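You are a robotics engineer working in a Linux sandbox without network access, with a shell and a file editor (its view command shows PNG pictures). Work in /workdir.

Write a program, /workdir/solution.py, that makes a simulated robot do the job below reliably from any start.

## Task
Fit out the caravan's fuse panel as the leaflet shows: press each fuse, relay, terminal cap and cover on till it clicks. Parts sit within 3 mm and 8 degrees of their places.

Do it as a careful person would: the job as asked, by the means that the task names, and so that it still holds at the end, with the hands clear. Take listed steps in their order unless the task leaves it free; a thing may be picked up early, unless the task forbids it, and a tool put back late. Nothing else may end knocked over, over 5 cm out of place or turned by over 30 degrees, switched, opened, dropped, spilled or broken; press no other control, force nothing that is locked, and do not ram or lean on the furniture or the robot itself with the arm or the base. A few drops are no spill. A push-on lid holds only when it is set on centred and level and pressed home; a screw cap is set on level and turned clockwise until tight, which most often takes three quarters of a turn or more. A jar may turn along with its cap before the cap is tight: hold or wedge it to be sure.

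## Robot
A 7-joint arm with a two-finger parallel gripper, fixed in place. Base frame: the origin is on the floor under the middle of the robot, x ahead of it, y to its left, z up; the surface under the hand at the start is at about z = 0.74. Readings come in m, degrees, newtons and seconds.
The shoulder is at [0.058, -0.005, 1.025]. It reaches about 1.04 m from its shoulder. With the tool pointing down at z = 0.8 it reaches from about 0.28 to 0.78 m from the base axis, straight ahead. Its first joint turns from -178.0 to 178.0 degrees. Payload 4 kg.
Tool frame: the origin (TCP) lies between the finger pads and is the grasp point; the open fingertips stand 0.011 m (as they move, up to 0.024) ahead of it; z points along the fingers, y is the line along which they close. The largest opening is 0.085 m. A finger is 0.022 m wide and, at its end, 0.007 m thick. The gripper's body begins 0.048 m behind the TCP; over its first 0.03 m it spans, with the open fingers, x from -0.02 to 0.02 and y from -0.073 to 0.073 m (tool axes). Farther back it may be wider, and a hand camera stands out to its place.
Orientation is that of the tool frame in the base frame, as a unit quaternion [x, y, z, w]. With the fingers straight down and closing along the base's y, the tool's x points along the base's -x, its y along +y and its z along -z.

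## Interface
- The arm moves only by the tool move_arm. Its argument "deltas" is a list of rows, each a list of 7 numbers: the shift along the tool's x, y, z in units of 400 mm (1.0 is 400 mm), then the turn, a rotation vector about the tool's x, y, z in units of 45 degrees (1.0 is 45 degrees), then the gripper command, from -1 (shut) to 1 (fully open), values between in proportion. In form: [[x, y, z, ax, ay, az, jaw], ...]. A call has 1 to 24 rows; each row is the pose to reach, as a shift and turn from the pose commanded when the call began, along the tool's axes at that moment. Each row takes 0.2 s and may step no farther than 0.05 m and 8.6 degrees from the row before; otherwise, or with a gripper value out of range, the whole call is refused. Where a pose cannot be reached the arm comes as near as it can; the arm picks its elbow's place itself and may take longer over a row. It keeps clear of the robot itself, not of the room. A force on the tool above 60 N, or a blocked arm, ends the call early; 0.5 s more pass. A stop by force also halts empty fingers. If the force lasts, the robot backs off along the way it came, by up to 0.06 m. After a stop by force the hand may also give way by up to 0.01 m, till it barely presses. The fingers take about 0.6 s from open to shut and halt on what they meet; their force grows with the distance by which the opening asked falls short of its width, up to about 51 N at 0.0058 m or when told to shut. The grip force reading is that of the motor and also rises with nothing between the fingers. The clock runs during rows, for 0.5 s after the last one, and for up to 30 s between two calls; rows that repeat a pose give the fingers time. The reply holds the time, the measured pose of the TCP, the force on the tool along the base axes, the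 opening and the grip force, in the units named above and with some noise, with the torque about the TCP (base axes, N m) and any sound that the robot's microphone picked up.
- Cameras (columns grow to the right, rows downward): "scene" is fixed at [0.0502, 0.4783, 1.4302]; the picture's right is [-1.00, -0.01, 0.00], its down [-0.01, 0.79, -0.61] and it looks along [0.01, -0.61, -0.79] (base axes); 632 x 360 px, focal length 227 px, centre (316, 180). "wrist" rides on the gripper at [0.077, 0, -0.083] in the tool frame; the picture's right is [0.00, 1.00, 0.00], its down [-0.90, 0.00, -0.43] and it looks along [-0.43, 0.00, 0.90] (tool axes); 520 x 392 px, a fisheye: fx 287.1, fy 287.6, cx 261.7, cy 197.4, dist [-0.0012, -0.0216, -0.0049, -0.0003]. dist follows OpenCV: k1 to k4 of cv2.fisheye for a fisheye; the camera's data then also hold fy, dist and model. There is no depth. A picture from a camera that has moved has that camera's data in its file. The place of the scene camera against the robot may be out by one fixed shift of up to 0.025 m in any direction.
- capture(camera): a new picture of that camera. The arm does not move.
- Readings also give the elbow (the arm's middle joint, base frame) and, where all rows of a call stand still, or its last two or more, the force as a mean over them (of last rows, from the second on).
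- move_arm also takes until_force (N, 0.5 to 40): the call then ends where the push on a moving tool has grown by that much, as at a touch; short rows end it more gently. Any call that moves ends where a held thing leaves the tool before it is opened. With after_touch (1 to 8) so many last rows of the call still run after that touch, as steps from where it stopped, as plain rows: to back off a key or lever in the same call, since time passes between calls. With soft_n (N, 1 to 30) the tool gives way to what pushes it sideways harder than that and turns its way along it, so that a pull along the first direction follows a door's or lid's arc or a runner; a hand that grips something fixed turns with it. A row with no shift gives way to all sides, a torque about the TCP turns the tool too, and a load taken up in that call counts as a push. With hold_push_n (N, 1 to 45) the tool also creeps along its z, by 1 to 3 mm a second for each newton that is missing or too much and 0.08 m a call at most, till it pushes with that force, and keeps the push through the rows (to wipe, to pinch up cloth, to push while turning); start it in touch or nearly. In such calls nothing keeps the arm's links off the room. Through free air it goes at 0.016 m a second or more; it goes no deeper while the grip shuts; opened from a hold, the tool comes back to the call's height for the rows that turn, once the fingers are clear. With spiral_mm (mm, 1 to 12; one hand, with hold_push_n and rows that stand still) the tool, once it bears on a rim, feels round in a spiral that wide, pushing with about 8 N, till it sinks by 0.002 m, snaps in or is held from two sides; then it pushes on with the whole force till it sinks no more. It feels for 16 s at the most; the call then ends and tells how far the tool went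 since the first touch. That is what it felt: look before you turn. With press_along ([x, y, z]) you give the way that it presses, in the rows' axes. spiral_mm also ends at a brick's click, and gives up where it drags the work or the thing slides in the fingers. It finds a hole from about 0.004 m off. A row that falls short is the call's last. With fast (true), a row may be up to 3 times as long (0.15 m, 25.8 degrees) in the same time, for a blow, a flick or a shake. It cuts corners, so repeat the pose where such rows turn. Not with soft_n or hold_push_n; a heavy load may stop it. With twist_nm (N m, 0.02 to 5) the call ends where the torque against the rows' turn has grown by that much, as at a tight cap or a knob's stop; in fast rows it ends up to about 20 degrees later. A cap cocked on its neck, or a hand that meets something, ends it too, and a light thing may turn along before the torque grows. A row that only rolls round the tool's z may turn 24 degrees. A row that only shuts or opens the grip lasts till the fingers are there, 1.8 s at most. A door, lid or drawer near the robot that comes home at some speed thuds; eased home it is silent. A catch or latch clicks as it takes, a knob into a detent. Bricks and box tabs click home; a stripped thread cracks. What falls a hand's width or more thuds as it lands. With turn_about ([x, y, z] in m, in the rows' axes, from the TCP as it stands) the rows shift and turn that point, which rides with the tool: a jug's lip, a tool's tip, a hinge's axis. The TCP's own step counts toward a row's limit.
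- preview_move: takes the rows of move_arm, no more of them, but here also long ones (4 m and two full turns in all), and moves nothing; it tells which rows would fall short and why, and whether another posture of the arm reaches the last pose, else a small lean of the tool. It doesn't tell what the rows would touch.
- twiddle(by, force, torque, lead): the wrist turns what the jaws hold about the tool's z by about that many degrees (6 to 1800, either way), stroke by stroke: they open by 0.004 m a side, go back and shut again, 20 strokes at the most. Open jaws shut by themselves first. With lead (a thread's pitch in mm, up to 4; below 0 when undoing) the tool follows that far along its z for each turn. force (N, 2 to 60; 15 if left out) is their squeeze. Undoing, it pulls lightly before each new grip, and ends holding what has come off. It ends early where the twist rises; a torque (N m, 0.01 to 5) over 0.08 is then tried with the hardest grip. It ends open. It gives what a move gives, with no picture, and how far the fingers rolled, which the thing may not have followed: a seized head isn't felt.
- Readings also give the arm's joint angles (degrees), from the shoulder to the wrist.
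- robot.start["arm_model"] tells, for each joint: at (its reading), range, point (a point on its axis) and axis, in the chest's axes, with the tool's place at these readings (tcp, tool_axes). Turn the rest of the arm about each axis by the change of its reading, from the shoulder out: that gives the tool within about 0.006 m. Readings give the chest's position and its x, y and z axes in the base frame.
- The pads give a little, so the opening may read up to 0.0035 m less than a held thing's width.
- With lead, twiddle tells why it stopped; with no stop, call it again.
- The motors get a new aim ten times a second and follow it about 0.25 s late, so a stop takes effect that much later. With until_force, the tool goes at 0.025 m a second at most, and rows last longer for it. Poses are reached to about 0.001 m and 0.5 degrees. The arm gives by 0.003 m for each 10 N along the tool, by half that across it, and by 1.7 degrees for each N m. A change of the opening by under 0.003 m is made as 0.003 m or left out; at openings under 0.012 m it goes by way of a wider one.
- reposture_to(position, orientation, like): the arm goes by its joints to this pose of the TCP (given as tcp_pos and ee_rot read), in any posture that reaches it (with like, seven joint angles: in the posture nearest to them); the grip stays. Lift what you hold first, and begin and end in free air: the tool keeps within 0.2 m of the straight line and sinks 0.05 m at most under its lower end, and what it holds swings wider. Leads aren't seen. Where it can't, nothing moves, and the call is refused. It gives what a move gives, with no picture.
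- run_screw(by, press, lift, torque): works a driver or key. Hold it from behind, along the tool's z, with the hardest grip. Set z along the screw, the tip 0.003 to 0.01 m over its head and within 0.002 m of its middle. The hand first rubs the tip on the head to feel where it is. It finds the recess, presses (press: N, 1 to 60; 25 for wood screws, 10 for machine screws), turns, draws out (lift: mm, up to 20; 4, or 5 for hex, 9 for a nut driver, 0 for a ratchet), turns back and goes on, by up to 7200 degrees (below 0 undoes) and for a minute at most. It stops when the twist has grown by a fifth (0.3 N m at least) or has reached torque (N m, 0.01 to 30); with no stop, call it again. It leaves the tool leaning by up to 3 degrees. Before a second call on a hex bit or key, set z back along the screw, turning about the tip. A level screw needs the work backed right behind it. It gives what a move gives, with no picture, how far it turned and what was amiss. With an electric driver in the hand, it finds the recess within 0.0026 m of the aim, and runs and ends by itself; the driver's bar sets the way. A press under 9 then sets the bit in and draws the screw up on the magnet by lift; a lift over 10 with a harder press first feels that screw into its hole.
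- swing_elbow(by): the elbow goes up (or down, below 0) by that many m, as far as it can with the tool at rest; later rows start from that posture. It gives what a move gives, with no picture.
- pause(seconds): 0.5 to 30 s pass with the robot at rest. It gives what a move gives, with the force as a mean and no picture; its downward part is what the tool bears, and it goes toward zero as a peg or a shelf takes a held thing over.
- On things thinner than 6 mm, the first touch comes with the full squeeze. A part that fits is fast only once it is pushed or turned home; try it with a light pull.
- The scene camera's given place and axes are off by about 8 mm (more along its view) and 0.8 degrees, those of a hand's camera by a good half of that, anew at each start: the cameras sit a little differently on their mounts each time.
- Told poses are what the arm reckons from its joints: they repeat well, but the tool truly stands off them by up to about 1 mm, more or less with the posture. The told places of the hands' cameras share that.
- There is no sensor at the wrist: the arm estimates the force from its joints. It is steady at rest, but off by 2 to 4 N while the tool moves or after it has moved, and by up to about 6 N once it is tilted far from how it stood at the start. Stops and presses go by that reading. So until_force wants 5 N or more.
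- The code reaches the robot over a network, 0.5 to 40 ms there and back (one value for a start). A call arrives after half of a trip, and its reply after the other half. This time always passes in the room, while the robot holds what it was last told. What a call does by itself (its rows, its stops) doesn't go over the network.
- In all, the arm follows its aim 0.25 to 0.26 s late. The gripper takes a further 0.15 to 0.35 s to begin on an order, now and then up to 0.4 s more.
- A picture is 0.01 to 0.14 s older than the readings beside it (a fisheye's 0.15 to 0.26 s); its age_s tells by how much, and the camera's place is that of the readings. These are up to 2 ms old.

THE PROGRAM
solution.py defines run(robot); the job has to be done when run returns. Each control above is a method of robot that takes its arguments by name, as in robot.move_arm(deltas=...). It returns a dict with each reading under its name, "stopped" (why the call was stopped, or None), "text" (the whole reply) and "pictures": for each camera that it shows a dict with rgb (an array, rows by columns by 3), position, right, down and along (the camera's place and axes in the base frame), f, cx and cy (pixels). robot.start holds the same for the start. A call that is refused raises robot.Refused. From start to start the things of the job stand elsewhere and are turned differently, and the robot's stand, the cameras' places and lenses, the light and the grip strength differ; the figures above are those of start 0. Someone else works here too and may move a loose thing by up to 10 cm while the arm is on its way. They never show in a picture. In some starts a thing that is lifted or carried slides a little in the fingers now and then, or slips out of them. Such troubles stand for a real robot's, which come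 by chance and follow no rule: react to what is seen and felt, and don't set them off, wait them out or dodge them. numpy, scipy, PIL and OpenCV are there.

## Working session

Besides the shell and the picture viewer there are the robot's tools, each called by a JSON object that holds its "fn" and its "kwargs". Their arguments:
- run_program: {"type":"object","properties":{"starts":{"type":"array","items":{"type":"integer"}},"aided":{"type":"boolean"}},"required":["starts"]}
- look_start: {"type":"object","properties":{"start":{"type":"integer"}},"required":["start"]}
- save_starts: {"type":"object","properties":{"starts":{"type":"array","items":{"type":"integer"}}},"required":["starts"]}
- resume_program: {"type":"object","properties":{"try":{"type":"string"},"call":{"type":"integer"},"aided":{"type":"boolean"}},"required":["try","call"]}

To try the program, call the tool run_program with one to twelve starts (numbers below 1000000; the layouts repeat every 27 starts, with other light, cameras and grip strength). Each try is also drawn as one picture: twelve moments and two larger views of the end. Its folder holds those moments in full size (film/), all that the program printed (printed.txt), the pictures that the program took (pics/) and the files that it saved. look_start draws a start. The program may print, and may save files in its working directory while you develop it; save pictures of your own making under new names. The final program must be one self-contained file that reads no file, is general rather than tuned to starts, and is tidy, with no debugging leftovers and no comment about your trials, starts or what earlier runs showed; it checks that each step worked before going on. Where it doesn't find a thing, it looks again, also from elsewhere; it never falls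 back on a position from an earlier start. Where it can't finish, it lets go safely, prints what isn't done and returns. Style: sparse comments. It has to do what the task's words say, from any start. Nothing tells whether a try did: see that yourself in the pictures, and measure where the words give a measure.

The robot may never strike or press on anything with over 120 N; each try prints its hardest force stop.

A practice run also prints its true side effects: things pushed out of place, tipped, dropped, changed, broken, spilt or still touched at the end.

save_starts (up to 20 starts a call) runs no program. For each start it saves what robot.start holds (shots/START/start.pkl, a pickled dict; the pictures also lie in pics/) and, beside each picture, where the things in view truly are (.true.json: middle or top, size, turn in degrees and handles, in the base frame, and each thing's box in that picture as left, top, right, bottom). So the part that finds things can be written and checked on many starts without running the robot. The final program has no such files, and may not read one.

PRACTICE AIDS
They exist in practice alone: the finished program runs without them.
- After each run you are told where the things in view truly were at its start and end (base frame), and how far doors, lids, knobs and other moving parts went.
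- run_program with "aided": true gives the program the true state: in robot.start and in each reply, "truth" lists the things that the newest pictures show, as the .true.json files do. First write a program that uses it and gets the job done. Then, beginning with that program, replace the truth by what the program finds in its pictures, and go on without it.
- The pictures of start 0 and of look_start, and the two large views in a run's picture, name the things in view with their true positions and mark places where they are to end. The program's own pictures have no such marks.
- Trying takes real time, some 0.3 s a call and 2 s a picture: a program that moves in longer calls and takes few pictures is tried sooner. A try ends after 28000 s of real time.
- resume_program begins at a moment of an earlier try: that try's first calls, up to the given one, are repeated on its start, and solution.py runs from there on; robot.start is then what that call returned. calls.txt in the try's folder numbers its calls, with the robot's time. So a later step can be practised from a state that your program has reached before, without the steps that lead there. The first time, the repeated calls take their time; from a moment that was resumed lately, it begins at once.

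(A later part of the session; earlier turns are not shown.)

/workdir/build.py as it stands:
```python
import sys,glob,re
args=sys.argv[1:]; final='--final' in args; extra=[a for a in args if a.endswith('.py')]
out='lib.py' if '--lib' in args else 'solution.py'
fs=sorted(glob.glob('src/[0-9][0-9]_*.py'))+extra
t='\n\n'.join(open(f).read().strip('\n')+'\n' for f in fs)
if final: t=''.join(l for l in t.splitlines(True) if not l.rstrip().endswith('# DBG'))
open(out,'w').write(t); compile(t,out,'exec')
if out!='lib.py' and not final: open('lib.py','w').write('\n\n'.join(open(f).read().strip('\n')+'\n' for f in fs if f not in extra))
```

```bash
cd /workdir && cat src/40_shapes* src/25_paint*
```

```text
class Solid:
    """Convex pieces of one paint, kept as edges with the two faces that meet there."""

    def __init__(self, pieces):
        self.clouds, points, ends, planes = [], [], [], []
        for piece in pieces:
            hull, first = ConvexHull(piece), len(points)
            for face, (triangle, neighbours) in enumerate(zip(hull.simplices, hull.neighbors)):
                for k, other in enumerate(neighbours):
                    normal, other_normal = hull.equations[[face, other], :3]
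                    if other > face and normal @ other_normal < 0.9999:
                        a, b = piece[np.delete(triangle, k)]
                        a, b = (a, b) if np.cross(normal, other_normal) @ (b - a) < 0 else (b, a)
                        n = int(np.ceil(np.linalg.norm(b - a) / 0.036))
                        ends += [(len(points) + i, len(points) + i + 1) for i in range(n)]
                        planes += [hull.equations[[face, other]]] * n
                        points += list(np.linspace(a, b, n + 1))
            self.clouds.append(np.unique(np.round(points[first:], 7), axis=0))
        self.points, index = np.unique(np.round(points, 7), axis=0, return_inverse=True)
        self.ends, self.planes = index.ravel()[ends], np.array(planes)

    def outline(self, view, poses):
        """The silhouettes' edges in pixels, for many poses at once: whose they are, their starts and their steps."""
        eyes = np.einsum('hji,hj->hi', poses[:, :3, :3], view.eye - poses[:, :3, 3])
        facing = np.tensordot(eyes, self.planes[..., :3], (1, 2)) + self.planes[..., 3] > 0
        owner, edge = np.nonzero(facing[..., 0] != facing[..., 1])
        pixels = view.project(self.points @ poses[:, :3, :3].transpose(0, 2, 1) + poses[:, None, :3, 3])
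        forward = facing[owner, edge, 0].astype(int)
        start = pixels[owner, self.ends[edge, 1 - forward]]
        return owner, start, pixels[owner, self.ends[edge, forward]] - start

    def area(self, view, pose):
        _, start, step = self.outline(view, pose[None])
        return np.sum(start[:, 0] * step[:, 1] - start[:, 1] * step[:, 0]) / 2


class Shape:
    """A kind of thing. A part's origin is where it meets its seat, z is up when fitted, and it is gripped along y."""

    def __init__(self, name, body, blades=(), ups=((0, 0, 1),), lid=(), spin=180):
        self.name = name
        self.body, self.blades, self.lid = (Solid(pieces) if pieces else None for pieces in (body, blades, lid))
        self.clouds = self.body.clouds + (self.blades.clouds if blades else [])
        self.points = np.concatenate(self.clouds)
        self.core, self.bounds = extent(self.body.points), extent(self.points)
        self.middle = self.core.mean(0)
        self.radius = np.linalg.norm(self.points - self.middle, axis=1).max()
        self.ups, self.round = unit(ups), spin < 180
        self.spins = [frame(R=turn(z=angle)) for angle in range(0, 360, spin)]  # the turns that leave it as it is
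        self.pitch = 12 * MM if self.radius > 0.2 else min(self.radius / 7, 4 * MM)
        self.skin = np.concatenate([hull_skin(cloud, self.pitch) for cloud in self.clouds])

    def resting(self, up, yaw, spot):
        """The pose in which the thing rests on a level spot with its axis `up` upward."""
        R = turn(z=yaw) @ Rotation.align_vectors([UP], [up])[0].as_matrix()
        place = spot - R @ self.middle
        return frame([*place[:2], spot[2] - (self.points @ up).min()], R)

    def showing(self, poses):
        """The solids that show the paint for sure, with weights. Of a clear hood these are its level walls."""
        level = unit(poses[:, 2, :3]) ** 2
        return [(self.lid, level[:, 2]), (self.body, level[:, 1])] if self.lid else [(self.body, np.ones(len(poses)))]


def block(x, y, z):
    return corners(box(x, y, z))


FUSE = Shape('fuse', [np.r_[block(span(0, 5), span(0, 18.4), (0, 12)), block(span(0, 6), span(0, 19.1), (10, 12))]],
             [block(span(0, 0.7), span(y, 5.2), (-6.5, 0)) for y in (-4.65, 4.65)],
             ups=[(1, 0, 0.05), (0, 1, 0), (0, 0, -1)])
RELAY = Shape('relay', [block(span(0, 16), span(0, 23), (0, 25))],
              [block(span(x, 0.8), span(y, 6.3), (-10, 0)) for x in (-4, 4) for y in (-5, 5)],
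              ups=[(1, 0, 0), (0, 1, 0), (0, 0, -1), (0, 0, 1)])
CAP = Shape('terminal cap', [np.r_[circle(0, 0, 9.6, 0, 12), circle(0, 0, 9.6, 18, 12), circle(0, 0, 7.8, 21, 12)]],
            ups=[(0, 0, 1), (1, 0, 0), (0, 0, -1)], spin=20)
COVER = Shape('fuse cover', [block(span(0, 136), span(0, 31), (0, 25))], ups=[(0, 0, 1), (1, 0, 0), (0, 1, 0), (0, 0, -1)],
              lid=[block(span(0, 136), span(0, 31), (23, 25))])
FUSE_HOLDER = Shape('fuse holder', [block(span(0, 160), span(0, 40), (0, 12))])
RELAY_HOLDER = Shape('relay holder', [block(span(0, 132), span(0, 40), (0, 8))])
LEAFLET = Shape('leaflet', [np.r_[block(span(0, 420), (-96, 96), (0, 2)), block(span(0, 420), (44, 50), (263, 265))]])

NODES, WEIGHTS = np.polynomial.legendre.leggauss(5)


class Evidence:
    """What one picture says for and against a paint near some place, summed quickly over any silhouette."""

    def __init__(self, view, paint, unknown, around):
        self.view = view
        pixels = view.project(around)
        self.low = np.clip(pixels.min(0) - 12, 0, np.array(unknown.shape[::-1]) - 24).astype(int)
        high = np.maximum(pixels.max(0) + 12, self.low + 24).astype(int)
        window = np.s_[self.low[1]:high[1], self.low[0]:high[0]]
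        own, table = view.paints[paint][window], view.paints['table'][window]
        valid = view.clear[window] * ~unknown[window]
        votes = (own - table - 0.3 * np.maximum(1 - own - table, 0)) * valid
        self.flows = {'votes': self.flow(votes), 'area': self.flow(valid)}
        if paint == 'clear':
            hints = votes * np.where(votes > 0, 0.8, 0.1)  # an upright clear wall may show or not
            self.flows.update(hints=self.flow(hints), rest=self.flow(votes - hints))

    @staticmethod
    def flow(values):
        """A field whose outflow from any region is the sum of the values inside it."""
        size = [cv2.getOptimalDFTSize(n + 16) for n in values.shape]
        spectrum = np.fft.rfft2(values, size)
        ky, kx = 2j * np.pi * np.fft.fftfreq(size[0])[:, None], 2j * np.pi * np.fft.rfftfreq(size[1])
        potential = spectrum / (kx * kx + ky * ky + 1e-12)
        across = np.fft.irfft2(potential * kx, size) + spectrum[0, 0].real / np.prod(size) * np.arange(size[1])
        return np.dstack([across, np.fft.irfft2(potential * ky, size)]).astype(np.float32)

    def total(self, solid, poses, which='votes'):
        owner, start, step = solid.outline(self.view, poses)
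        size = np.array(self.flows[which].shape[1::-1]) - 9
        start, end = np.clip(start - self.low, 0, size), np.clip(start + step - self.low, 0, size)
        step = end - start
        flow = np.tensordot(WEIGHTS / 2, sample(self.flows[which], start + step * (NODES[:, None, None] + 1) / 2), 1)
        return np.bincount(owner, flow[:, 0] * step[:, 1] - flow[:, 1] * step[:, 0], len(poses))


def climb(score, starts, pivot, spread, rounds, tries, axes=np.eye(3)):
    """Random search that improves many poses at once. `spread` is in mm and degrees along the given axes."""
    random = np.random.default_rng(0)
    means, shapes = np.zeros((len(starts), 6)), np.tile(np.eye(6), (len(starts), 1, 1))
    pivots = starts[:, :3, :3] @ pivot + starts[:, :3, 3]

    def moved(steps):
        steps = steps * spread
        R = Rotation.from_rotvec(steps[..., 3:].reshape(-1, 3) @ axes.T, degrees=True).as_matrix()
        poses = np.repeat(starts[:, None], steps.shape[1], 1)
        poses[..., :3, :3] = R.reshape(*steps.shape[:2], 3, 3) @ poses[..., :3, :3]
        poses[..., :3, 3] = pivots[:, None] + steps[..., :3] @ axes.T * MM - poses[..., :3, :3] @ pivot
        return poses.reshape(-1, 4, 4)

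    for _ in range(rounds):
        noise = random.normal(size=(len(starts), tries // 2, 6))
        steps = means[:, None] + np.concatenate([noise, -noise], 1) @ np.linalg.cholesky(shapes).transpose(0, 2, 1)
        order = np.argsort(-score(moved(steps)).reshape(len(starts), -1), axis=1)[:, :tries // 5]
        best = np.take_along_axis(steps, order[..., None], 1) - means[:, None]
        means += best.mean(1)
        shapes = 0.3 * shapes + 0.7 * best.transpose(0, 2, 1) @ best / best.shape[1] + 1e-6 * np.eye(6)
    poses = moved(means[:, None])
    return poses, score(poses)
TABLE_RGB = np.array([150, 119, 96], np.float32)
HUES = {'red': (-2, 0.32), 'orange': (32, 0.36), 'yellow': (70, 0.38),
        'green': (138, 0.14), 'blue': (-116, 0.15), 'purple': (-65, 0.16)}


def ramp(values, zero, one):
    return np.clip((values - zero) / (one - zero), 0, 1)


def paint_maps(rgb):
    """For each paint, how surely each pixel has it. The picture is balanced so that the table has TABLE_RGB."""
    red, green, blue = cv2.split(cv2.GaussianBlur(rgb, (0, 0), 0.6))
    light = np.maximum(np.maximum(red, green), blue)
    a, b = (red - green) / (np.minimum(light, 150) + 30), (green - blue) / (np.minimum(light, 150) + 30)
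    strengths = [a * np.cos(np.radians(hue)).item() + b * np.sin(np.radians(hue)).item() for hue, _ in HUES.values()]
    strongest = np.maximum.reduce(strengths)
    maps = {colour: ramp(strength, least - 0.07, least + 0.07) * (strength >= strongest)
            for (colour, (_, least)), strength in zip(HUES.items(), strengths)}
    plain = 1 - np.maximum.reduce(list(maps.values()))
    warmth = cv2.GaussianBlur((0.8 * (red - green) + 0.6 * (green - blue)) / (light + 30), (0, 0), 0.6)
    neutral = plain * ramp(warmth, 0.185, 0.125)
    dark, bright = ramp(light + 300 * warmth, 135, 110), ramp(light - 600 * warmth, 125, 155)
    maps['black'] = np.minimum(dark, plain * ramp(warmth, 0.15, 0.09))
    maps['metal'] = neutral * (1 - dark) * ramp(light, 75, 105) * ramp(b, -0.1, -0.05) * ramp(a, -0.1, -0.05)
    maps['white'] = maps['metal'] * bright
    maps['clear'] = maps['metal']
    maps['table'] = (plain - neutral) * ramp(light, 225, 205) * ramp(np.abs(0.6 * a - 0.8 * b), 0.12, 0.07)
    return maps


def haze_map(rgb, white, dark):
    """How surely a clear cover lies over the panel at each pixel: it tints white parts blue and lightens dark ones."""
    red, _, blue = cv2.split(cv2.GaussianBlur(rgb, (0, 0), 1.2))
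    tint = (blue * white[0] / white[2] - red) / (red + 60)
    return np.where(dark, ramp(cv2.erode(blue, np.ones((3, 3))), 80, 105), ramp(tint, 0.014, 0.032))
```

```bash
cd /workdir && cat src/00_geometry* src/10_arm*
```

```text
"""Fit out the caravan's fuse panel in the leaflet's order: fuses, relays, terminal caps, covers."""
import heapq
import itertools
import pickle  # DBG
import time

import cv2
import numpy as np
from scipy.optimize import least_squares
from scipy.spatial import ConvexHull
from scipy.spatial.transform import Rotation

MM = 1e-3
UP = np.array([0.0, 0.0, 1.0])
DOWNWARD = np.diag([1.0, -1.0, -1.0])
LOG = []  # DBG
def log(*a): LOG.append(' '.join(np.array2string(x, precision=4, suppress_small=True, max_line_width=200) if isinstance(x, np.ndarray) else f'{x:.4g}' if isinstance(x, float) else str(x) for x in a)); (print(LOG[-1]) if __name__ == 'lib' else open('log.txt', 'a').write(LOG[-1] + '\n'))  # DBG


class Trouble(Exception):
    """A step did not work out."""


def unit(v):
    v = np.asarray(v, float)
    return v / np.maximum(np.linalg.norm(v, axis=-1, keepdims=True), 1e-12)


def wrap(degrees, period=360):
    return (degrees + period / 2) % period - period / 2


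def heading(v):
    return np.degrees(np.arctan2(v[..., 1], v[..., 0]))


def bearing(degrees):
    return np.array([np.cos(np.radians(degrees)), np.sin(np.radians(degrees)), 0.0])


def angle_between(a, b):
    return np.degrees(np.arccos(np.clip(np.sum(unit(a) * unit(b), axis=-1), -1, 1)))


def turn(x=0.0, y=0.0, z=0.0):
    return cv2.Rodrigues(np.radians([float(x), float(y), float(z)]))[0]


def turn_vector(R):
    return Rotation.from_matrix(R).as_rotvec(degrees=True)


def frame(p=(0, 0, 0), R=np.eye(3)):
    T = np.eye(4)
    T[:3, :3], T[:3, 3] = R, p
    return T


def inverse(T):
    return frame(-T[:3, :3].T @ T[:3, 3], T[:3, :3].T)


def apply(T, points):
    return np.asarray(points) @ T[:3, :3].T + T[:3, 3]


def shifted(T, by):
    return frame(T[:3, 3] + by, T[:3, :3])


def raised_to(T, z):
    return frame([T[0, 3], T[1, 3], z], T[:3, :3])


def nudged(T, step):
    """T moved by six numbers along its own axes: millimetres, then degrees."""
    return T @ frame(np.asarray(step[:3]) * MM, turn(*step[3:]))


def hand_axes(twist, lean=0.0, toward=0.0):
    """Tool axes: fingers down with the camera at bearing `twist`, then swung by `lean` toward a bearing."""
    return turn(*(lean * bearing(toward - 90))) @ turn(z=twist) @ DOWNWARD


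def swing_and_twist(R):
    swing = unit(np.cross(-UP, R[:, 2])) * angle_between(-UP, R[:, 2])
    return swing, heading(turn(*-swing) @ R[:, 0])


def box(x, y, z):
    """A box from three ranges in millimetres, as its low and high corner."""
    return np.array([x, y, z], float).T * MM


def span(middle, size):
    return middle - size / 2, middle + size / 2


def extent(points):
    return np.array([points.min(0), points.max(0)])


def corners(b):
    return np.array(list(itertools.product(*b.T)))


def walls(b):
    return [np.where(np.arange(3) == axis, b[side], b) for axis in (0, 1) for side in (0, 1)]


def box_distance(b, points):
    d = np.abs(points - b.mean(0)) - (b[1] - b[0]) / 2
    return np.linalg.norm(np.maximum(d, 0), axis=-1) + np.minimum(d.max(-1), 0)


def box_blocks(b, points, eye, margin=0.15 * MM):
    """Which of the points are hidden from the eye by the box."""
    d = eye - points
    d = np.where(np.abs(d) < 1e-9, 1e-9, d)
    low, high = (b[0] + margin - points) / d, (b[1] - margin - points) / d
    enter, leave = np.minimum(low, high).max(-1), np.maximum(low, high).min(-1)
    return (enter < leave) & (leave > 0) & (enter < 1)


def lattice(b, pitch):
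    axes = [np.linspace(low, high, int(np.ceil((high - low) / pitch)) + 1) for low, high in b.T]
    return np.stack(np.meshgrid(*axes), -1).reshape(-1, 3)


def box_skin(b, pitch):
    points = lattice(b, pitch)
    return points[box_distance(b, points) > -1e-9]


def hull_skin(cloud, pitch):
    points, planes = lattice(extent(cloud), pitch), ConvexHull(cloud).equations
    depth = -(points @ planes[:, :3].T + planes[:, 3]).max(1)
    return points[(depth > -0.25 * pitch) & (depth < 0.7 * pitch)]
FULL_OPENING = 0.085
PAD_HALF_WIDTH = 0.011


def fingertip(opening):
    """How far the fingertips stand ahead of the TCP."""
    return np.interp(opening, np.array([0, 10, 19, 30, 43, 60, 85]) * MM,
                     np.array([24.1, 24.4, 24.3, 23.7, 22.2, 18.8, 11.0]) * MM)


def finger_boxes(opening):
    gap, tip = opening / MM / 2, fingertip(opening) / MM
    right = [box((-11, 11), (gap, gap + 7), (tip - 38, tip)),
             box((-8, 8), (gap + 7, gap + 12.5), (tip - 38, tip - 7)),
             box((-14, 14), (gap, gap + 29), (tip - 48, tip - 35)),
             box((-20, 20), (0, (gap + 29 + 70) / 2), (-48, tip - 45))]
    return right + [np.sort(b * [1, -1, 1], axis=0) for b in right]


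HAND_BOXES = [box((-21, 21), (-73, 73), (-90, -46)),
              box((-38, 38), (-42, 42), (-145, -78)),
              box((-57, -30), (-24, 24), (-130, -88)),
              box((40, 104), (-21, 21), (-128, -78)),
              box((30, 86), (-49, 49), (-190, -118)),
              box((-46, 46), (-46, 46), (-355, -145))]


class Arm:
    """The arm with its gripper; keeps track of the commanded pose, from which rows are counted."""

    def __init__(self, robot):
        self.robot = robot
        model = robot.start['arm_model']
        points, axes = np.array(model['point']) + robot.start['chest position'], np.array(model['axis'])
        self.shoulder = np.array([*points[0, :2], points[1, 2]])
        self.upper_arm = abs((points[3] - points[1]) @ axes[2])
        self.forearm = abs((points[5] - points[3]) @ axes[4])
        self.hand = abs((np.array(model['tcp']) + robot.start['chest position'] - points[5]) @ axes[6])
        self.limits = np.array(model['range'])
        self.clicks = 0
        self.read(robot.start)
        self.aim = self.pose
        self.asked_opening = min(self.opening, FULL_OPENING)

    def read(self, reply):
        self.reply = reply
        self.pose = frame(reply['tcp_pos'], Rotation.from_quat(reply['ee_rot']).as_matrix())
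        self.force = np.array(reply.get('mean force', reply['wrist_force']))
        self.opening, self.joints = reply['grip_width'], np.array(reply['joint angles'])
        self.clicks += any(word in str(reply.get('heard', '')) for word in ('snap', 'click'))
        log(f"    t{reply['time_s']} {reply['tcp_pos']} F{reply['wrist_force']} w{self.opening} g{reply['grip_force']} q{np.round(self.joints).astype(int).tolist()} {reply.get('heard', '')} {(reply['stopped'] or '')[:70]}")  # DBG

    def posture(self, T):
        """Joint angles with the elbow straight up (None if out of reach), and the elbow's place."""
        line = T[:3, 3] - self.hand * T[:3, 2] - self.shoulder
        a, b, d = self.upper_arm, self.forearm, np.linalg.norm(line)
        if not abs(a - b) < d < a + b:
            return None, None
        swivel = heading(line)
        bend = np.degrees(np.arccos((d * d - a * a - b * b) / (2 * a * b)))
        pitch = angle_between(line, UP) - np.degrees(np.arccos((a * a + d * d - b * b) / (2 * a * d)))
        M = (turn(z=swivel) @ turn(y=pitch + bend)).T @ T[:3, :3] * [-1, -1, 1]
        wrist = np.degrees([-np.arctan2(M[1, 2], M[0, 2]), np.arccos(np.clip(M[2, 2], -1, 1)),
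                            -np.arctan2(M[2, 1], -M[2, 0])])
        elbow = self.shoulder + a * turn(z=swivel) @ turn(y=pitch) @ UP
        return np.array([swivel, pitch, 0, bend, *wrist]), elbow

    def roll(self, T):
        """The hand's twist counted from the camera facing outward, which is the middle of the last joint's range."""
        return wrap(swing_and_twist(T[:3, :3])[1] - heading(T[:3, 3] - self.shoulder))

    def ease(self, T):
        """Degrees left before a joint's end or a singular posture; below zero the pose is not used."""
        q, _ = self.posture(T)
        if q is None:
            return -90.0
        roll = self.roll(T)
        last_joint = roll + 0.6 * wrap(q[6] - roll)  # the elbow takes over a share of the turn
        return min(q[3] - 16, self.limits[3, 1] - 4 - q[3], 80 - abs(q[4]), q[5] - 10,
                   self.limits[5, 1] - 8 - q[5], 162 - max(abs(roll), abs(last_joint)))

    def above(self, T, by):
        """The pose raised by so much, or as far as the arm easily reaches."""
        least = min(-2, self.ease(T) - 3)
        return next(S for S in (shifted(T, k * by * UP) for k in np.linspace(1, 0, 7)) if self.ease(S) > least)

    def between(self, A, B, step, via=()):
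        """Poses from A to B; the hand rolls the way that keeps the last joint off its ends."""
        (swing_a, twist_a), (swing_b, twist_b) = swing_and_twist(A[:3, :3]), swing_and_twist(B[:3, :3])
        spin = wrap(twist_b - twist_a)
        if abs(spin) > 20:
            spin = self.roll(B) - self.roll(A) + wrap(heading(B[:3, 3] - self.shoulder) - heading(A[:3, 3] - self.shoulder))
        turned = np.linalg.norm([*(swing_b - swing_a), spin]) * (1 + 0.1 * np.linalg.norm(swing_a + swing_b) / 90)
        line = np.array([A[:3, 3], *via, B[:3, 3]])
        covered = np.r_[0, np.cumsum(np.linalg.norm(np.diff(line, axis=0), axis=1) + 1e-9)]
        n = int(np.ceil(max(covered[-1] / step, turned / 8, 1)))
        return [frame([np.interp(k * covered[-1], covered, values) for values in line.T],
                      turn(*(swing_a + k * (swing_b - swing_a))) @ hand_axes(twist_a + k * spin))
                for k in np.arange(1, n + 1) / n]

    def send(self, poses, **options):
        """Runs the poses as rows. Returns False if a call ended early."""
        jaw = float(np.clip(2 * self.asked_opening / FULL_OPENING - 1, -1, 1))
        for first in range(0, len(poses), 24):
            chunk = poses[first:first + 24]
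            steps = [inverse(self.aim) @ T for T in chunk]
            rows = [[*map(float, S[:3, 3] / 0.4), *map(float, turn_vector(S[:3, :3]) / 45), jaw] for S in steps]
            try:
                self.read(self.robot.move_arm(deltas=rows, **options))
            except self.robot.Refused as refusal:
                raise Trouble(f'a move was refused ({refusal})')
            self.aim = chunk[-1]
            if self.reply['stopped'] or 'short' in self.reply['text']:
                log('    ended early:', self.reply['text'].split('elbow:')[1].split('chest pos')[0][24:300].replace('\n', ' '))  # DBG
                self.aim = self.pose
                return False
        return True

    def lag(self):
        return self.pose[:3, 3] - self.aim[:3, 3]

    def move(self, target, step=0.04, via=(), opening=None, **options):
        """A move that may meet something."""
        if opening is not None:
            self.asked_opening = opening
        return self.send(self.between(self.aim, target, step, via), **options)

    def go(self, target, step=0.04, via=(), opening=None):
        """A move through free air. Returns whether the tool got there."""
        start = self.aim
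        if self.move(target, step, via, opening) and np.linalg.norm(self.lag()) > 2.2 * MM:
            self.send([target])  # a stretched arm takes longer to settle
        error = inverse(target) @ self.pose
        shift, twist = error[:3, 3] / MM, turn_vector(error[:3, :3])
        if np.linalg.norm(shift) > 5 or np.linalg.norm(twist) > 2.5:
            log('    missed by', np.round(shift, 1), np.round(twist, 1))  # DBG
            if np.linalg.norm(self.force) < 7:
                self.aim = self.pose
            return False
        if np.linalg.norm(target[:3, 3] - start[:3, 3]) > 0.01:
            self.aim = nudged(self.aim, 0.25 * np.r_[shift, twist])
        return True

    def touch(self, target):
        """Goes slowly toward a pose until the tool meets something. Returns whether it did."""
        return not self.move(target, 0.004, until_force=6)

    def bear(self, pose, depth):
        """Aims below a pose in the way that the arm's give turns into a plain downward push."""
        outward = unit((pose[:3, 3] - self.shoulder) * [1, 1, 0])
        tilt = turn(*(0.058 * depth / MM * np.cross(UP, outward)))
        return self.move(frame(pose[:3, 3] - depth * (UP + 0.33 * outward), tilt @ pose[:3, :3]), 0.008)

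    def grip(self, opening):
        self.asked_opening = opening
        self.send([self.aim])
        return self.opening

    def reposture(self, T):
        q, _ = self.posture(T)
        try:
            self.read(self.robot.reposture_to(
                position=[float(v) for v in T[:3, 3]],
                orientation=[float(v) for v in Rotation.from_matrix(T[:3, :3]).as_quat()],
                like=None if q is None else [float(v) for v in np.clip(q, *self.limits.T)]))
        except self.robot.Refused as refusal:
            raise Trouble(f'a change of posture was refused ({refusal})')
        arrived = np.linalg.norm(self.pose[:3, 3] - T[:3, 3]) < 0.003
        self.aim = T if arrived else self.pose
        return arrived

    def raise_elbow(self):
        """Brings the elbow back up where it has drifted to the side."""
        if abs(self.joints[2]) > 40:
            try:
                self.read(self.robot.swing_elbow(by=0.3))
            except self.robot.Refused:
                pass
```

```bash
cd /workdir && cat dv.py e28.py e27.py e22.py; cat src/30_panel.py | head -60
```

```text
from lib import *
import glob,sys
SETS=sorted(glob.glob('runs/01[56]_*/survey.pkl'))
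def load(f):
    D=pickle.load(open(f,'rb')); mount,pan=pickle.load(open(f.replace('survey','cal'),'rb'))
    V=[View(d['picture'],d['tool'],d['opening'],mount) for d in D]; th={}
    for d in D:
        tr=d['truth']; tr=tr['things'] if isinstance(tr,dict) else tr
        for t in tr or []: th[(t['name'],tuple(t['centre']))]=t
    return V,pan,list(th.values())
def crop(v,p,half,out,img=None):
    c=v.project(np.array(p)); s=out/(2*half); M=np.array([[s,0,out/2-0.5-s*c[0]],[0,s,out/2-0.5-s*c[1]]])
    return cv2.warpAffine(v.rgb if img is None else img,M,(out,out),flags=cv2.INTER_CUBIC).clip(0,255).astype(np.uint8),M
def tile(ims,n,f='v/a.png'):
    ims=list(ims)
    while len(ims)%n: ims.append(ims[0]*0)
    cv2.imwrite(f,np.vstack([np.hstack(ims[r:r+n]) for r in range(0,len(ims),n)])[...,::-1])
def best_views(V,p):
    p=np.array(p); return sorted([v for v in V if v.shows(p+np.array([[0,0,0],[.012,0,0],[-.012,0,0],[0,.012,0],[0,-.012,0]])).all()],key=lambda v:np.linalg.norm(v.eye-p)**3/(v.eye[2]-0.74))
SH={s.name:s for s in (FUSE,RELAY,CAP,COVER,FUSE_HOLDER,RELAY_HOLDER,LEAFLET)}
def shot(run,n,astray=False):
    pic,tool,op,mount,sc=pickle.load(open(f'runs/{run}/p{n:03d}.pkl','rb'))
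    v=View(pic,tool,op,mount); S=None
    if sc:
        S=Scene.__new__(Scene); S.panel,S.gains,S.edge,th=sc; S.table=S.panel[2,3]; S.things=[]; S.hunches=[]; S.cover_astray=astray
        for name,paint,pose,fitted in th:
            t=Thing(SH[name],paint,pose); t.fitted=fitted; S.things.append(t)
        S.white=white(run,S); S.paint(v)
    return v,S
def draw(im,v,t,M=np.eye(2,3),col=(0,255,0)):
    for solid in (t.shape.body,t.shape.blades):
        if solid:
            _,a,d=solid.outline(v,t.pose[None])
            for p,q in zip(a,a+d): cv2.line(im,tuple(np.round((M@[*p,1])*8).astype(int)),tuple(np.round((M@[*q,1])*8).astype(int)),col,1,cv2.LINE_AA,3)
    return im

W={}
def white(run,S):
    if run not in W:
        V=[]
        for n in range(2,16):
            pic,tool,op,_,_=pickle.load(open(f'runs/{run}/p{n:03d}.pkl','rb')); V.append(View(pic,tool,op,pickle.load(open(f'runs/{run}/p017.pkl','rb'))[3]))
        W[run]=S.colour(V,apply(S.panel,BARE_PANEL))*S.gains
    return W[run]
# tint of the bare panel, per view, against the survey's white
from dv import *
for d in sorted(glob.glob('runs/026_start*')):
    run=d[5:]; N=len(glob.glob(d+'/p*.pkl')); out=[]
    for n in range(17,N,2):
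        v,S=shot(run,n)
        for pts in (BARE_PANEL,lattice(box((-125,20),(58,66),(PANEL_TOP,PANEL_TOP)),4*MM),lattice(box((16,36),(-55,55),(PANEL_TOP,PANEL_TOP)),4*MM)):
            p=apply(S.panel,pts); p=p[v.shows(p)]
            if len(p)>60 and angle_between(v.eye-p.mean(0),UP)<55 and not any(t.fitted and t.shape is COVER for t in S.things):
                c=np.median(sample(v.rgb,v.project(p)),0)*S.gains; out.append((c[2]*S.white[0]/S.white[2]-c[0])/(c[0]+60))
    print(run,S.white.round(),len(out),np.percentile(out,[0,10,50,90,100]).round(3))
from dv import *
ims=[]
for a in sys.argv[1:]:
    r,n=a.split(':'); v,S=shot(r,int(n),True); S.things=[t for t in S.things if t.fitted or t.paint!='clear']
    u=S.unknown(v,'clear'); m=np.dstack([v.paints['clear']*255*~u*v.clear,u*70+(1-v.clear)*40,v.paints['table']*120]).astype(np.float32)
    ims+=[cv2.resize(x.clip(0,255).astype(np.uint8),(390,294)) for x in (v.rgb,m)]
tile(ims,4)
# e22.py RUN_startS:shots(a,b):x,y,z:paint[:shape] -> fit and overlay
from dv import *
ims=[]
for a in sys.argv[1:]:
    run,ns,p,paint,*rest=a.split(':'); p=np.array([float(x) for x in p.split(',')]); shape=SH[rest[0]] if rest else FUSE
    VS=[shot(run,int(n)) for n in ns.split(',')]; S=VS[0][1]; V=[v for v,_ in VS]
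    S.things=[t for t in S.things if t.fitted or t.paint!=paint or np.linalg.norm((t.middle-p)[:2])>0.03]
    t=S.fit(shape,paint,V,p); print(a,t.told(),'score',round(t.score))
    for v in V:
        im,M=crop(v,t.middle,40,230); draw(im,v,t,M)
        m=np.dstack([v.paints[paint]*255,S.unknown(v,paint,on_panel=True)*120+(1-v.clear)*60,v.paints['table']*120]).astype(np.float32)
        ims+=[im,crop(v,t.middle,40,230,m)[0]]
tile(ims,8 if len(ims)>8 else 4)
# Panel axes: x along the fuse rows toward the relays, y toward the printed title, z up from the table.
PANEL_TOP, BLOCK_TOP, SOCKET_TOP, POST_TOP = 28.3, 35.5, 39.0, 47.0
FUSE_XS, ROW_YS, RELAY_YS = (-108, -82, -56, -30, -4), (30, -30), (44, 0, -44)
RELAY_X, POST_X = 52, 108
LABEL_RGB = {'red': (205, 50, 50), 'orange': (240, 125, 45), 'yellow': (240, 195, 45), 'green': (65, 150, 70),
             'blue': (55, 100, 185), 'purple': (130, 80, 170), 'black': (60, 60, 62)}
ROW_COLOURS = (('red', 'orange', 'blue', 'red', 'yellow'), ('blue', 'green', 'orange', 'yellow', 'red'))
RELAY_COLOURS, CAP_COLOURS = ('black', 'purple', 'black'), ('red', 'black')
PANEL_BODY = box(span(0, 268), span(0, 140), (0, PANEL_TOP))
PANEL_TABS = [box(span(x, 16), span(0, 18), (0, 4)) for x in (-142, 142)]
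PANEL_BLOCKS = ([box(span(-56, 130), span(y, 25), (PANEL_TOP, BLOCK_TOP)) for y in ROW_YS]
                + [box(span(RELAY_X, 17), span(y, 24), (PANEL_TOP, SOCKET_TOP)) for y in RELAY_YS])
PANEL_POSTS = [box(span(POST_X, 12), span(y, 12), (PANEL_TOP, POST_TOP)) for y in ROW_YS]
PANEL_BOXES = [PANEL_BODY] + PANEL_TABS + PANEL_BLOCKS + PANEL_POSTS
PANEL_SKIN = np.concatenate([box_skin(b, 4 * MM) for b in PANEL_BOXES])
BARE_PANEL = lattice(box((-110, 20), (-12, -6), (PANEL_TOP, PANEL_TOP)), 4 * MM)


def rectangle(x, y, width, height, z):
    return np.array([[x + i * width / 2, y + j * height / 2, z] for i, j in ((-1, -1), (1, -1), (1, 1), (-1, 1))]) * MM


def circle(x, y, radius, z, n=24):
    return np.array([[x, y, z] + radius * bearing(a) for a in np.arange(n) * 360 / n]) * MM


PANEL_PRINT = ([(rectangle(x, y - 21, 22, 11, PANEL_TOP), colour)
                for y, row in zip(ROW_YS, ROW_COLOURS) for x, colour in zip(FUSE_XS, row)]
               + [(rectangle(RELAY_X + 20, y, 13, 28, PANEL_TOP), colour) for y, colour in zip(RELAY_YS, RELAY_COLOURS)]
               + [(circle(POST_X, y, 15, PANEL_TOP), colour) for y, colour in zip(ROW_YS, CAP_COLOURS)])


def outline_points(polygons, pitch=3 * MM):
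    points, tangents = [], []
    for polygon in polygons:
        for a, b in zip(polygon, np.roll(polygon, -1, 0)):
            n = max(1, int(np.linalg.norm(b - a) / pitch))
            points += [a + (b - a) * (k + 1) / (n + 1) for k in range(n)]
            tangents += [unit(b - a)] * n
    return np.array(points), np.array(tangents)


PRINT_POINTS, PRINT_TANGENTS = outline_points([polygon for polygon, _ in PANEL_PRINT])


def panel_template(yaw, pitch):
    """The panel from above on a table-coloured ground, and the mask of the panel with a rim."""
    size, fine = 2 * round(0.17 / pitch) + 1, 3
    image, mask = np.full((size * fine, size * fine, 3), (160, 115, 85), np.uint8), np.zeros((size, size), np.uint8)

    def pixels(polygon, scale):
        return np.round((((polygon @ turn(z=yaw).T)[:, :2] / pitch + size / 2) * scale - 0.5) * 16).astype(np.int32)

    cv2.fillConvexPoly(mask, pixels(rectangle(0, 0, 288, 160, 0), 1), 1, shift=4)
    cv2.fillConvexPoly(image, pixels(rectangle(0, 0, 268, 140, 0), fine), (225, 220, 215), shift=4)
    for polygon, colour in PANEL_PRINT + [(corners(b)[[0, 4, 6, 2]], 'black') for b in PANEL_BLOCKS]:
        cv2.fillConvexPoly(image, pixels(polygon, fine), LABEL_RGB[colour], shift=4)
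    return cv2.resize(image, (size, size), interpolation=cv2.INTER_AREA).astype(np.float32), mask.astype(np.float32)
```

```bash
cd /workdir && sed -i 's/            t=Thing(SH\[name\],paint,pose); t.fitted=fitted; S.things.append(t)/            if name in SH: t=Thing(SH[name],paint,pose); t.fitted=fitted; S.things.append(t)/' dv.py && python3 build.py --lib && time python3 e28.py && python3 e27.py 027_start18:148 027_start18:149 027_start39:264 027_start39:265
```

```text
026_start66 [204. 202. 205.] 22 [-0.084 -0.014 -0.005  0.003  0.005]
026_start67 [206. 203. 206.] 24 [-0.014 -0.013 -0.005  0.003  0.008]
026_start68 [211. 209. 212.] 23 [-0.133 -0.025 -0.006  0.002  0.014]
026_start69 [203. 202. 205.] 25 [-0.396 -0.017 -0.003  0.002  0.08 ]
026_start70 [201. 199. 202.] 42 [-0.157 -0.017 -0.005 -0.     0.006]
026_start71 [198. 197. 200.] 21 [-0.507 -0.016 -0.004  0.022  0.041]
026_start72 [205. 205. 209.] 19 [-0.033 -0.02  -0.006  0.     0.052]
026_start73 [208. 207. 212.] 21 [-0.102 -0.038 -0.009  0.     0.039]
026_start74 [211. 209. 212.] 33 [-0.02  -0.016 -0.003  0.001  0.005]
026_start75 [206. 204. 206.] 19 [-0.105 -0.019 -0.004  0.002  0.009]
026_start76 [209. 208. 212.] 24 [-0.019 -0.015 -0.007 -0.     0.027]
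026_start77 [204. 202. 206.] 26 [-0.018 -0.013 -0.005  0.003  0.033]
real	0m9.754s
user	0m7.671s
sys	0m0.425s
```

View /workdir/v/a.png

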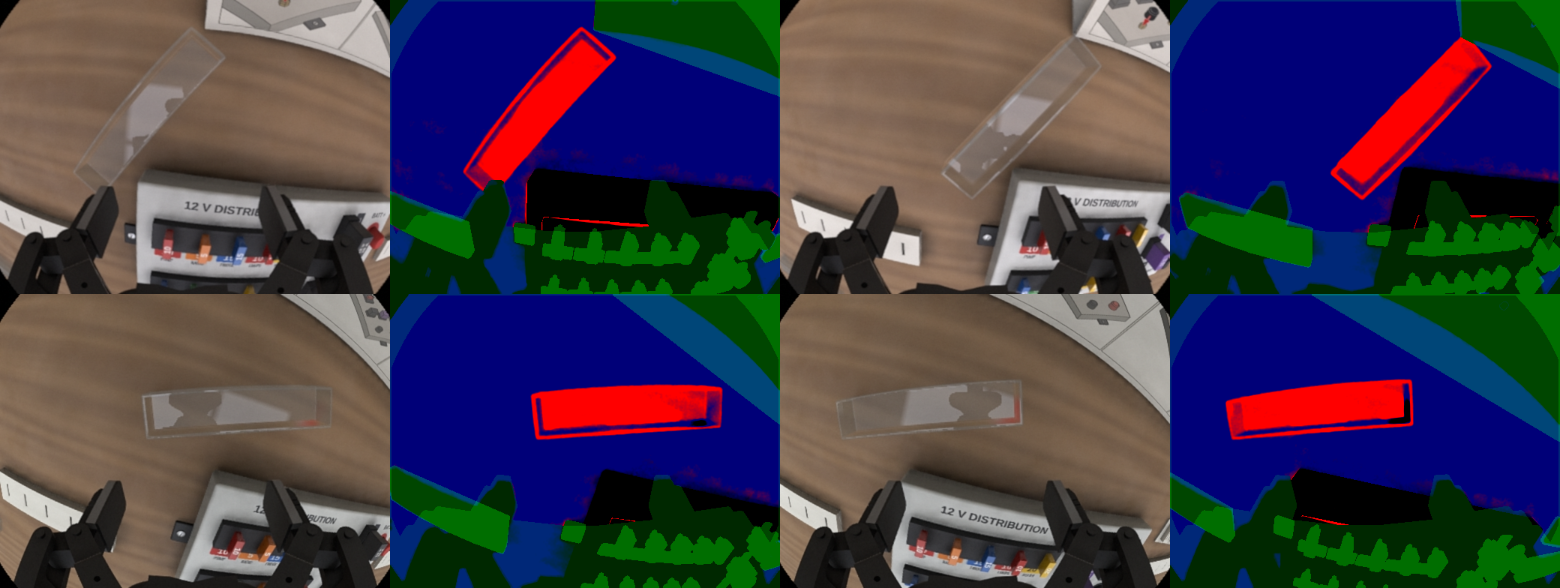

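```bash
cd /workdir && cat e25.py; cat e26.py; time python3 e25.py 2>&1 | tail -20
```

```text
from dv import *
import lib
CASES=[('0',185),('14',187),('15',151),('18',204),('20',290),('22',169),('40',171),('5',189),('7',140)]
off=int(sys.argv[1]) if len(sys.argv)>1 else 0
ims=[]
for s,n in CASES:
    VS=[shot(f'025_start{s}',n+off+k,True) for k in (0,1)]; S=VS[0][1]; V=[v for v,_ in VS]; S.things=[t for t in S.things if t.fitted or t.paint!='clear']
    U=[S.unknown(v,'clear') for v in V]
    lib.SHAPES_BY_PAINT={'clear':(COVER,)}; t0=time.time(); print(s,n); S.detect(V,S.panel[:3,3],0.3); print('   ',round(time.time()-t0,1),'s')
    for v,u in zip(V,U):
        m=np.dstack([v.paints['clear']*255*~u*v.clear,u*70+(1-v.clear)*40,v.paints['table']*120]).astype(np.float32)
        p=apply(S.panel,[-0.08,0,0.03]); im,M=crop(v,p,190,260,None if v is V[0] else m); cv2.putText(im,f'{s}:{n}',(4,16),0,0.6,(0,255,0),2); ims+=[im]
        for t in S.loose(COVER): draw(im,v,t,M)
        for t in S.hunches_for(SEATS[-1])[:1]: draw(im,v,t,M,(255,255,0))
tile(ims,6)
from dv import *
import lib
class R: start=pickle.load(open(sorted(glob.glob('shots/*/start.pkl'))[0],'rb'))
lib.log=lambda *a:None
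arm=Arm(R)
CASES=[('0',185),('14',187),('15',151),('18',204),('20',290),('22',169),('40',171)]
for s,n in CASES:
  for off in (0,2,4):
    VS=[shot(f'025_start{s}',n+off+k,True) for k in (0,1)]; S=VS[0][1]; V=[v for v,_ in VS]; S.things=[t for t in S.things if t.fitted or t.paint!='clear']
    lib.SHAPES_BY_PAINT={'clear':(COVER,),'white':SHAPES_BY_PAINT['white']}; S.detect(V,S.panel[:3,3],0.25)
    for t in S.loose(COVER)[:2]:
        t0=time.time(); p=Planner(arm,S).plan(t,SEATS[-1])
        print(s,off,t.told()[20:],'|',p and (p[0].shape.name,p[0].axis,round(p[0].cost,1),p[0].tool[:3,3].round(3),round(angle_between(p[0].tool[:3,2],-UP)),p[1] is not None and p[1][2,:3].round(1)),round(time.time()-t0,1))
   seen clear fuse cover at [0.6003 0.1849 0.7836] yaw 89.0 up [0. 1. 0.] q 0.88 n 17193
    0.5 s
18 204
   seen clear fuse cover at [0.5326 0.0902 0.78  ] yaw 68.9 up [-0.35 -0.1   0.93] q 0.87 n 17715
    0.8 s
20 290
   seen clear fuse cover at [0.5498 0.0946 0.7813] yaw -90.0 up [ 0.36  0.93 -0.01] q 0.90 n 18487
    0.4 s
22 169
   seen clear fuse cover at [0.5528 0.0943 0.7812] yaw 85.6 up [-0.4   0.92  0.02] q 0.86 n 16933
    0.9 s
40 171
   seen clear fuse cover at [0.6413 0.1167 0.7819] yaw -168.5 up [0.39 0.92 0.03] q 0.82 n 13446
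    0.4 s
5 189
   seen clear fuse cover at [ 0.412  -0.2772  0.7526] yaw 63.8 up [ 0. -0.  1.] q 0.96 n 14831
    0.4 s
7 140
   seen clear fuse cover at [0.6918 0.0181 0.7525] yaw -96.6 up [ 0.  0. -1.] q 0.50 n 15126
    0.2 s
real	0m6.827s
user	0m6.362s
sys	0m0.386s
```

```bash
cd /workdir && cat x7.py; cat mkres.py; cat lg2.py; cat seg.py
```

```text
_insert, _look, _fit = Job.insert, Job.look, Job.fit
DROPS = (1, 4, 7, 8, 9, 12, 15, 16)
def truth(self, tag):
    r = self.robot.capture(camera='wrist').get('truth')
    r = r['things'] if isinstance(r, dict) else r
    for t in r or []:
        if tag in t['name'] and abs(t['centre'][2] - (0.781 if 'cover' in tag else 0)) >= 0: log('  TRUTH', t['name'], t['centre'], t['yaw'], t.get('tilt'), t['foot_top_z'])
def insert(self, seat):
    done = self.__dict__.setdefault('dropped', set()); k = SEATS.index(seat)
    if k in done or k not in DROPS:
        return _insert(self, seat)
    done.add(k)
    rnd = np.random.default_rng(int(abs(self.scene.panel[0, 3] * 1e7)) + len(done))
    home = self.planner.seated_tool(self.grasp, seat)
    goal = shifted(home, (seat.mouth + 0.015) * UP)
    start = self.arm.aim
    p = goal[:3, 3] + unit(start[:3, 3] - goal[:3, 3]) * rnd.uniform(0, 0.11) + np.r_[rnd.uniform(-0.02, 0.02, 2), 0]
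    tilt = rnd.uniform(0, 15) if seat.shape is COVER else rnd.uniform(5, 30)
    T = frame([*p[:2], goal[2, 3] + 0.022], turn(*(tilt * bearing(heading(p) - 90 + rnd.uniform(-60, 60)))) @ turn(z=rnd.uniform(-50, 50)) @ goal[:3, :3])
    self.travel(T)
    self.lost_at = apply(self.arm.pose @ self.grasp.held, self.grasp.shape.middle)
    log('  DROP', tilt, self.lost_at, apply(inverse(self.scene.panel), self.lost_at))
    self.grasp = None
    self.arm.asked_opening = 0.06
    d = 0.02 * bearing(rnd.uniform(0, 360)) + 0.004 * UP
    self.arm.send([shifted(T, k * d) for k in (0, 0.5, 1, 2)])
    raise Slip('deliberate drop')
def fit(self, seat):
    if not _fit(self, seat):
        log('  FAILED', seat.name); print('FAILED', seat.name)
        self.leave(seat); self.lost_at = None
        if 'truth' in self.robot.start:
            self.travel(self.overhead(0.5, heading(self.scene.panel[:3, 3]), 1.02, 15), FULL_OPENING); self.look(); truth(self, (seat.paint + ' ' if seat.paint != 'clear' else '') + seat.shape.name)
    return True
Job.insert, Job.fit = insert, fit
_print = print
def print(*a):
    if a[0].startswith(('FAILED', 'Not done')): _print(*a)
# mkres.py RUN SHOT FIRST_SEAT [LAST_SEAT] : writes xr.py, which restores the scene of that picture instead of get_bearings
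import sys,pickle,glob,base64,numpy as np
run,n,k=sys.argv[1],int(sys.argv[2]),int(sys.argv[3]); k1=int(sys.argv[4])+1 if len(sys.argv)>4 else 17
pic,tool,op,mount,sc=pickle.load(open(glob.glob(f'runs/{run}*')[0]+f'/p{n:03d}.pkl','rb'))
data=(mount.tolist(),sc[0].tolist(),sc[1].tolist(),sc[2].tolist(),[(a,b,c.tolist(),d) for a,b,c,d in sc[3]])
open('xr.py','w').write(f'''
DATA = {data!r}
def restored(self):
    SH = {{s.name: s for s in (FUSE, RELAY, CAP, COVER, FUSE_HOLDER, RELAY_HOLDER, LEAFLET)}}
    self.mount = np.array(DATA[0]); S = self.scene = Scene.__new__(Scene)
    S.panel, S.gains, S.edge = np.array(DATA[1]), np.array(DATA[2], np.float32), np.array(DATA[3], np.float32); S.table = S.panel[2, 3]
    S.things = [Thing(SH[a], b, np.array(c)) for a, b, c, d in DATA[4] if not d]
    for seat in ALL_SEATS[:{k}]:
        S.things.append(Thing(seat.shape, seat.paint, S.panel @ frame(seat.place))); S.things[-1].fitted = True
    self.planner = Planner(self.arm, S)
Job.get_bearings = restored
ALL_SEATS = list(SEATS); SEATS[:] = SEATS[{k}:{k1}]
''')
import sys,glob,re,itertools
# per-seat summary of troubles: lg2.py RUN [start]
a=sys.argv[1:]
for d in sorted(glob.glob(f'runs/{a[0]}_start'+(a[1] if len(a)>1 else '*'))):
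    L=open(d+'/log.txt').read().splitlines(); print(d[5:]); idx=[i for i,l in enumerate(L) if l.startswith('SEAT')]+[len(L)]
    for k,(i,j) in enumerate(zip(idx,idx[1:])):
        S=L[i:j]; name=L[i][5:].rsplit(' ',1)[0]; tr=[l.split(name)[1].strip() for l in S if 'TROUBLE' in l]
        fail=any('FAILED' in l for l in S); tr=[t for t in tr if 'deliberate' not in t]
        if fail or len(tr)>1:
            key=lambda t:' '.join(t.split()[-3:])
            print(f'   seat {k} line {i+1}',"FAIL" if fail else 'ok',[f'{n}x{t}' for t in dict.fromkeys(map(key,tr)) for n in [list(map(key,tr)).count(t)]])
import sys,re
# seg.py RUN START SEAT [maxlines] [-all]: compact log of one seat from its first DROP/slip on
r,s,k=sys.argv[1:4]; n=int(sys.argv[4]) if len(sys.argv)>4 else 14
L=open(f'runs/{r}_start{s}/log.txt').read().splitlines(); idx=[i for i,l in enumerate(L) if l.startswith('SEAT')]+[len(L)]
S=L[idx[int(k)]:idx[int(k)+1]]; name=S[0][5:].rsplit(' ',1)[0]; w=name.split()[0] if 'cover' not in name else 'clear'
first=0 if '-all' in sys.argv else next((i for i,l in enumerate(S) if 'DROP' in l or 'TROUBLE' in l),0); out=[]
for l in S[first:]:
    l=re.sub(r'\s+',' ',l.replace(name,'')).strip().replace('clear fuse ','clear ').replace('[ ','[').replace(' ]',']')
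    if l.startswith('picture') and out: out[-1]+=' p'+l.split()[1]
    elif re.match(f'DROP|TRUTH|TROUBLE|FAILED|END|grasp |refit|seen {w}|rejected {w}|touched|top felt|height at|set down',l): out.append(l[:120])
out=[re.sub(r'(p\d+)( p\d+){2,} (p\d+)',r'\1..\3',l) for l in out]
print('\n'.join(out[:n]+(['...']+[l for l in out[n:] if l.startswith('TRUTH')][-2:] if len(out)>n else [])))
```

```bash
cd /workdir && python3 seg.py 027 1 7 40; python3 seg.py 026 74 1 30;  python3 lg2.py 026 74
```

```text
rejected orange [([0.563, -0.228, 0.746], np.float64(0.2))]
rejected orange [([0.563, -0.228, 0.746], np.float64(0.2))] p98 p99
rejected orange [([0.564, -0.228, 0.746], np.float64(0.11))]
rejected orange [([0.564, -0.228, 0.746], np.float64(0.11))] p100 p101
rejected orange []
rejected orange [] p102..p113
rejected orange [([0.564, -0.228, 0.746], np.float64(0.26))]
rejected orange [([0.564, -0.228, 0.746], np.float64(0.26))] p114 p115
rejected orange []
rejected orange []
FAILED p116
TRUTH orange fuse [0.565, -0.228, 0.749] 134 180 [0.74, 0.759]
TRUTH orange fuse [0.538, -0.352, 0.778] -135 0 [0.769, 0.788]
seen orange fuse at [0.6145 0.1466 0.7426] yaw 34.8 up [1. 0. 0.05] q 0.88 n 1540 p23
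refit orange fuse at [0.6145 0.1467 0.7426] yaw 35.1 up [1. 0. 0.05] q 0.79 n 639 moved [0.0088 0.0174 0.]
grasp fuse to stage cost 1.8 axis 1 lean 0 roll 20 [0.6121 0.1449 0.7643] 0.0291 True
height at grasp -1.195
set down at height -0.2945 p24
refit orange fuse at [0.4166 0.0494 0.7426] yaw -81.8 up [1. 0. 0.05] q 0.83 n 601 moved [0.0195 -0.9843 0.]
grasp fuse direct cost 6.5 axis 1 lean 65 roll -93 [0.4136 0.0702 0.7602] 0.0291 True
height at grasp -0.7367 p25
touched -2.833 over the mouth [-0.5 -0. 3.7]
top felt 2.6
END height 0.4 clicks 1
026_start74
```

```bash
cd /workdir && python3 seg.py 026 74 7 14 | cut -c1-150; python3 e22.py 027_start1:98,99:0.564,-0.228,0.74:orange 027_start1:100,101:0.564,-0.228,0.74:orange
```

```text
TROUBLE the part slipped out of the fingers p54 p55
rejected orange [0.4488 -0.1413 0.74]
rejected orange [0.4496 -0.1415 0.74] p56 p57
rejected orange [0.448 -0.1389 0.74]
rejected orange [0.448 -0.1389 0.74] p58..p67
rejected orange [0.4524 -0.1372 0.74]
rejected orange [0.4495 -0.1399 0.74] p68..p77
rejected orange [0.4514 -0.138 0.74]
rejected orange [0.4501 -0.1399 0.74]
027_start1:98,99:0.564,-0.228,0.74:orange orange fuse at [ 0.5637 -0.2277  0.7492] yaw 133.1 up [ 0.  0. -1.] q 0.11 n 1076 score 82
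027_start1:100,101:0.564,-0.228,0.74:orange orange fuse at [ 0.6172 -0.1742  0.7426] yaw 154.7 up [1.   0.   0.05] q nan n 0 score 0
```

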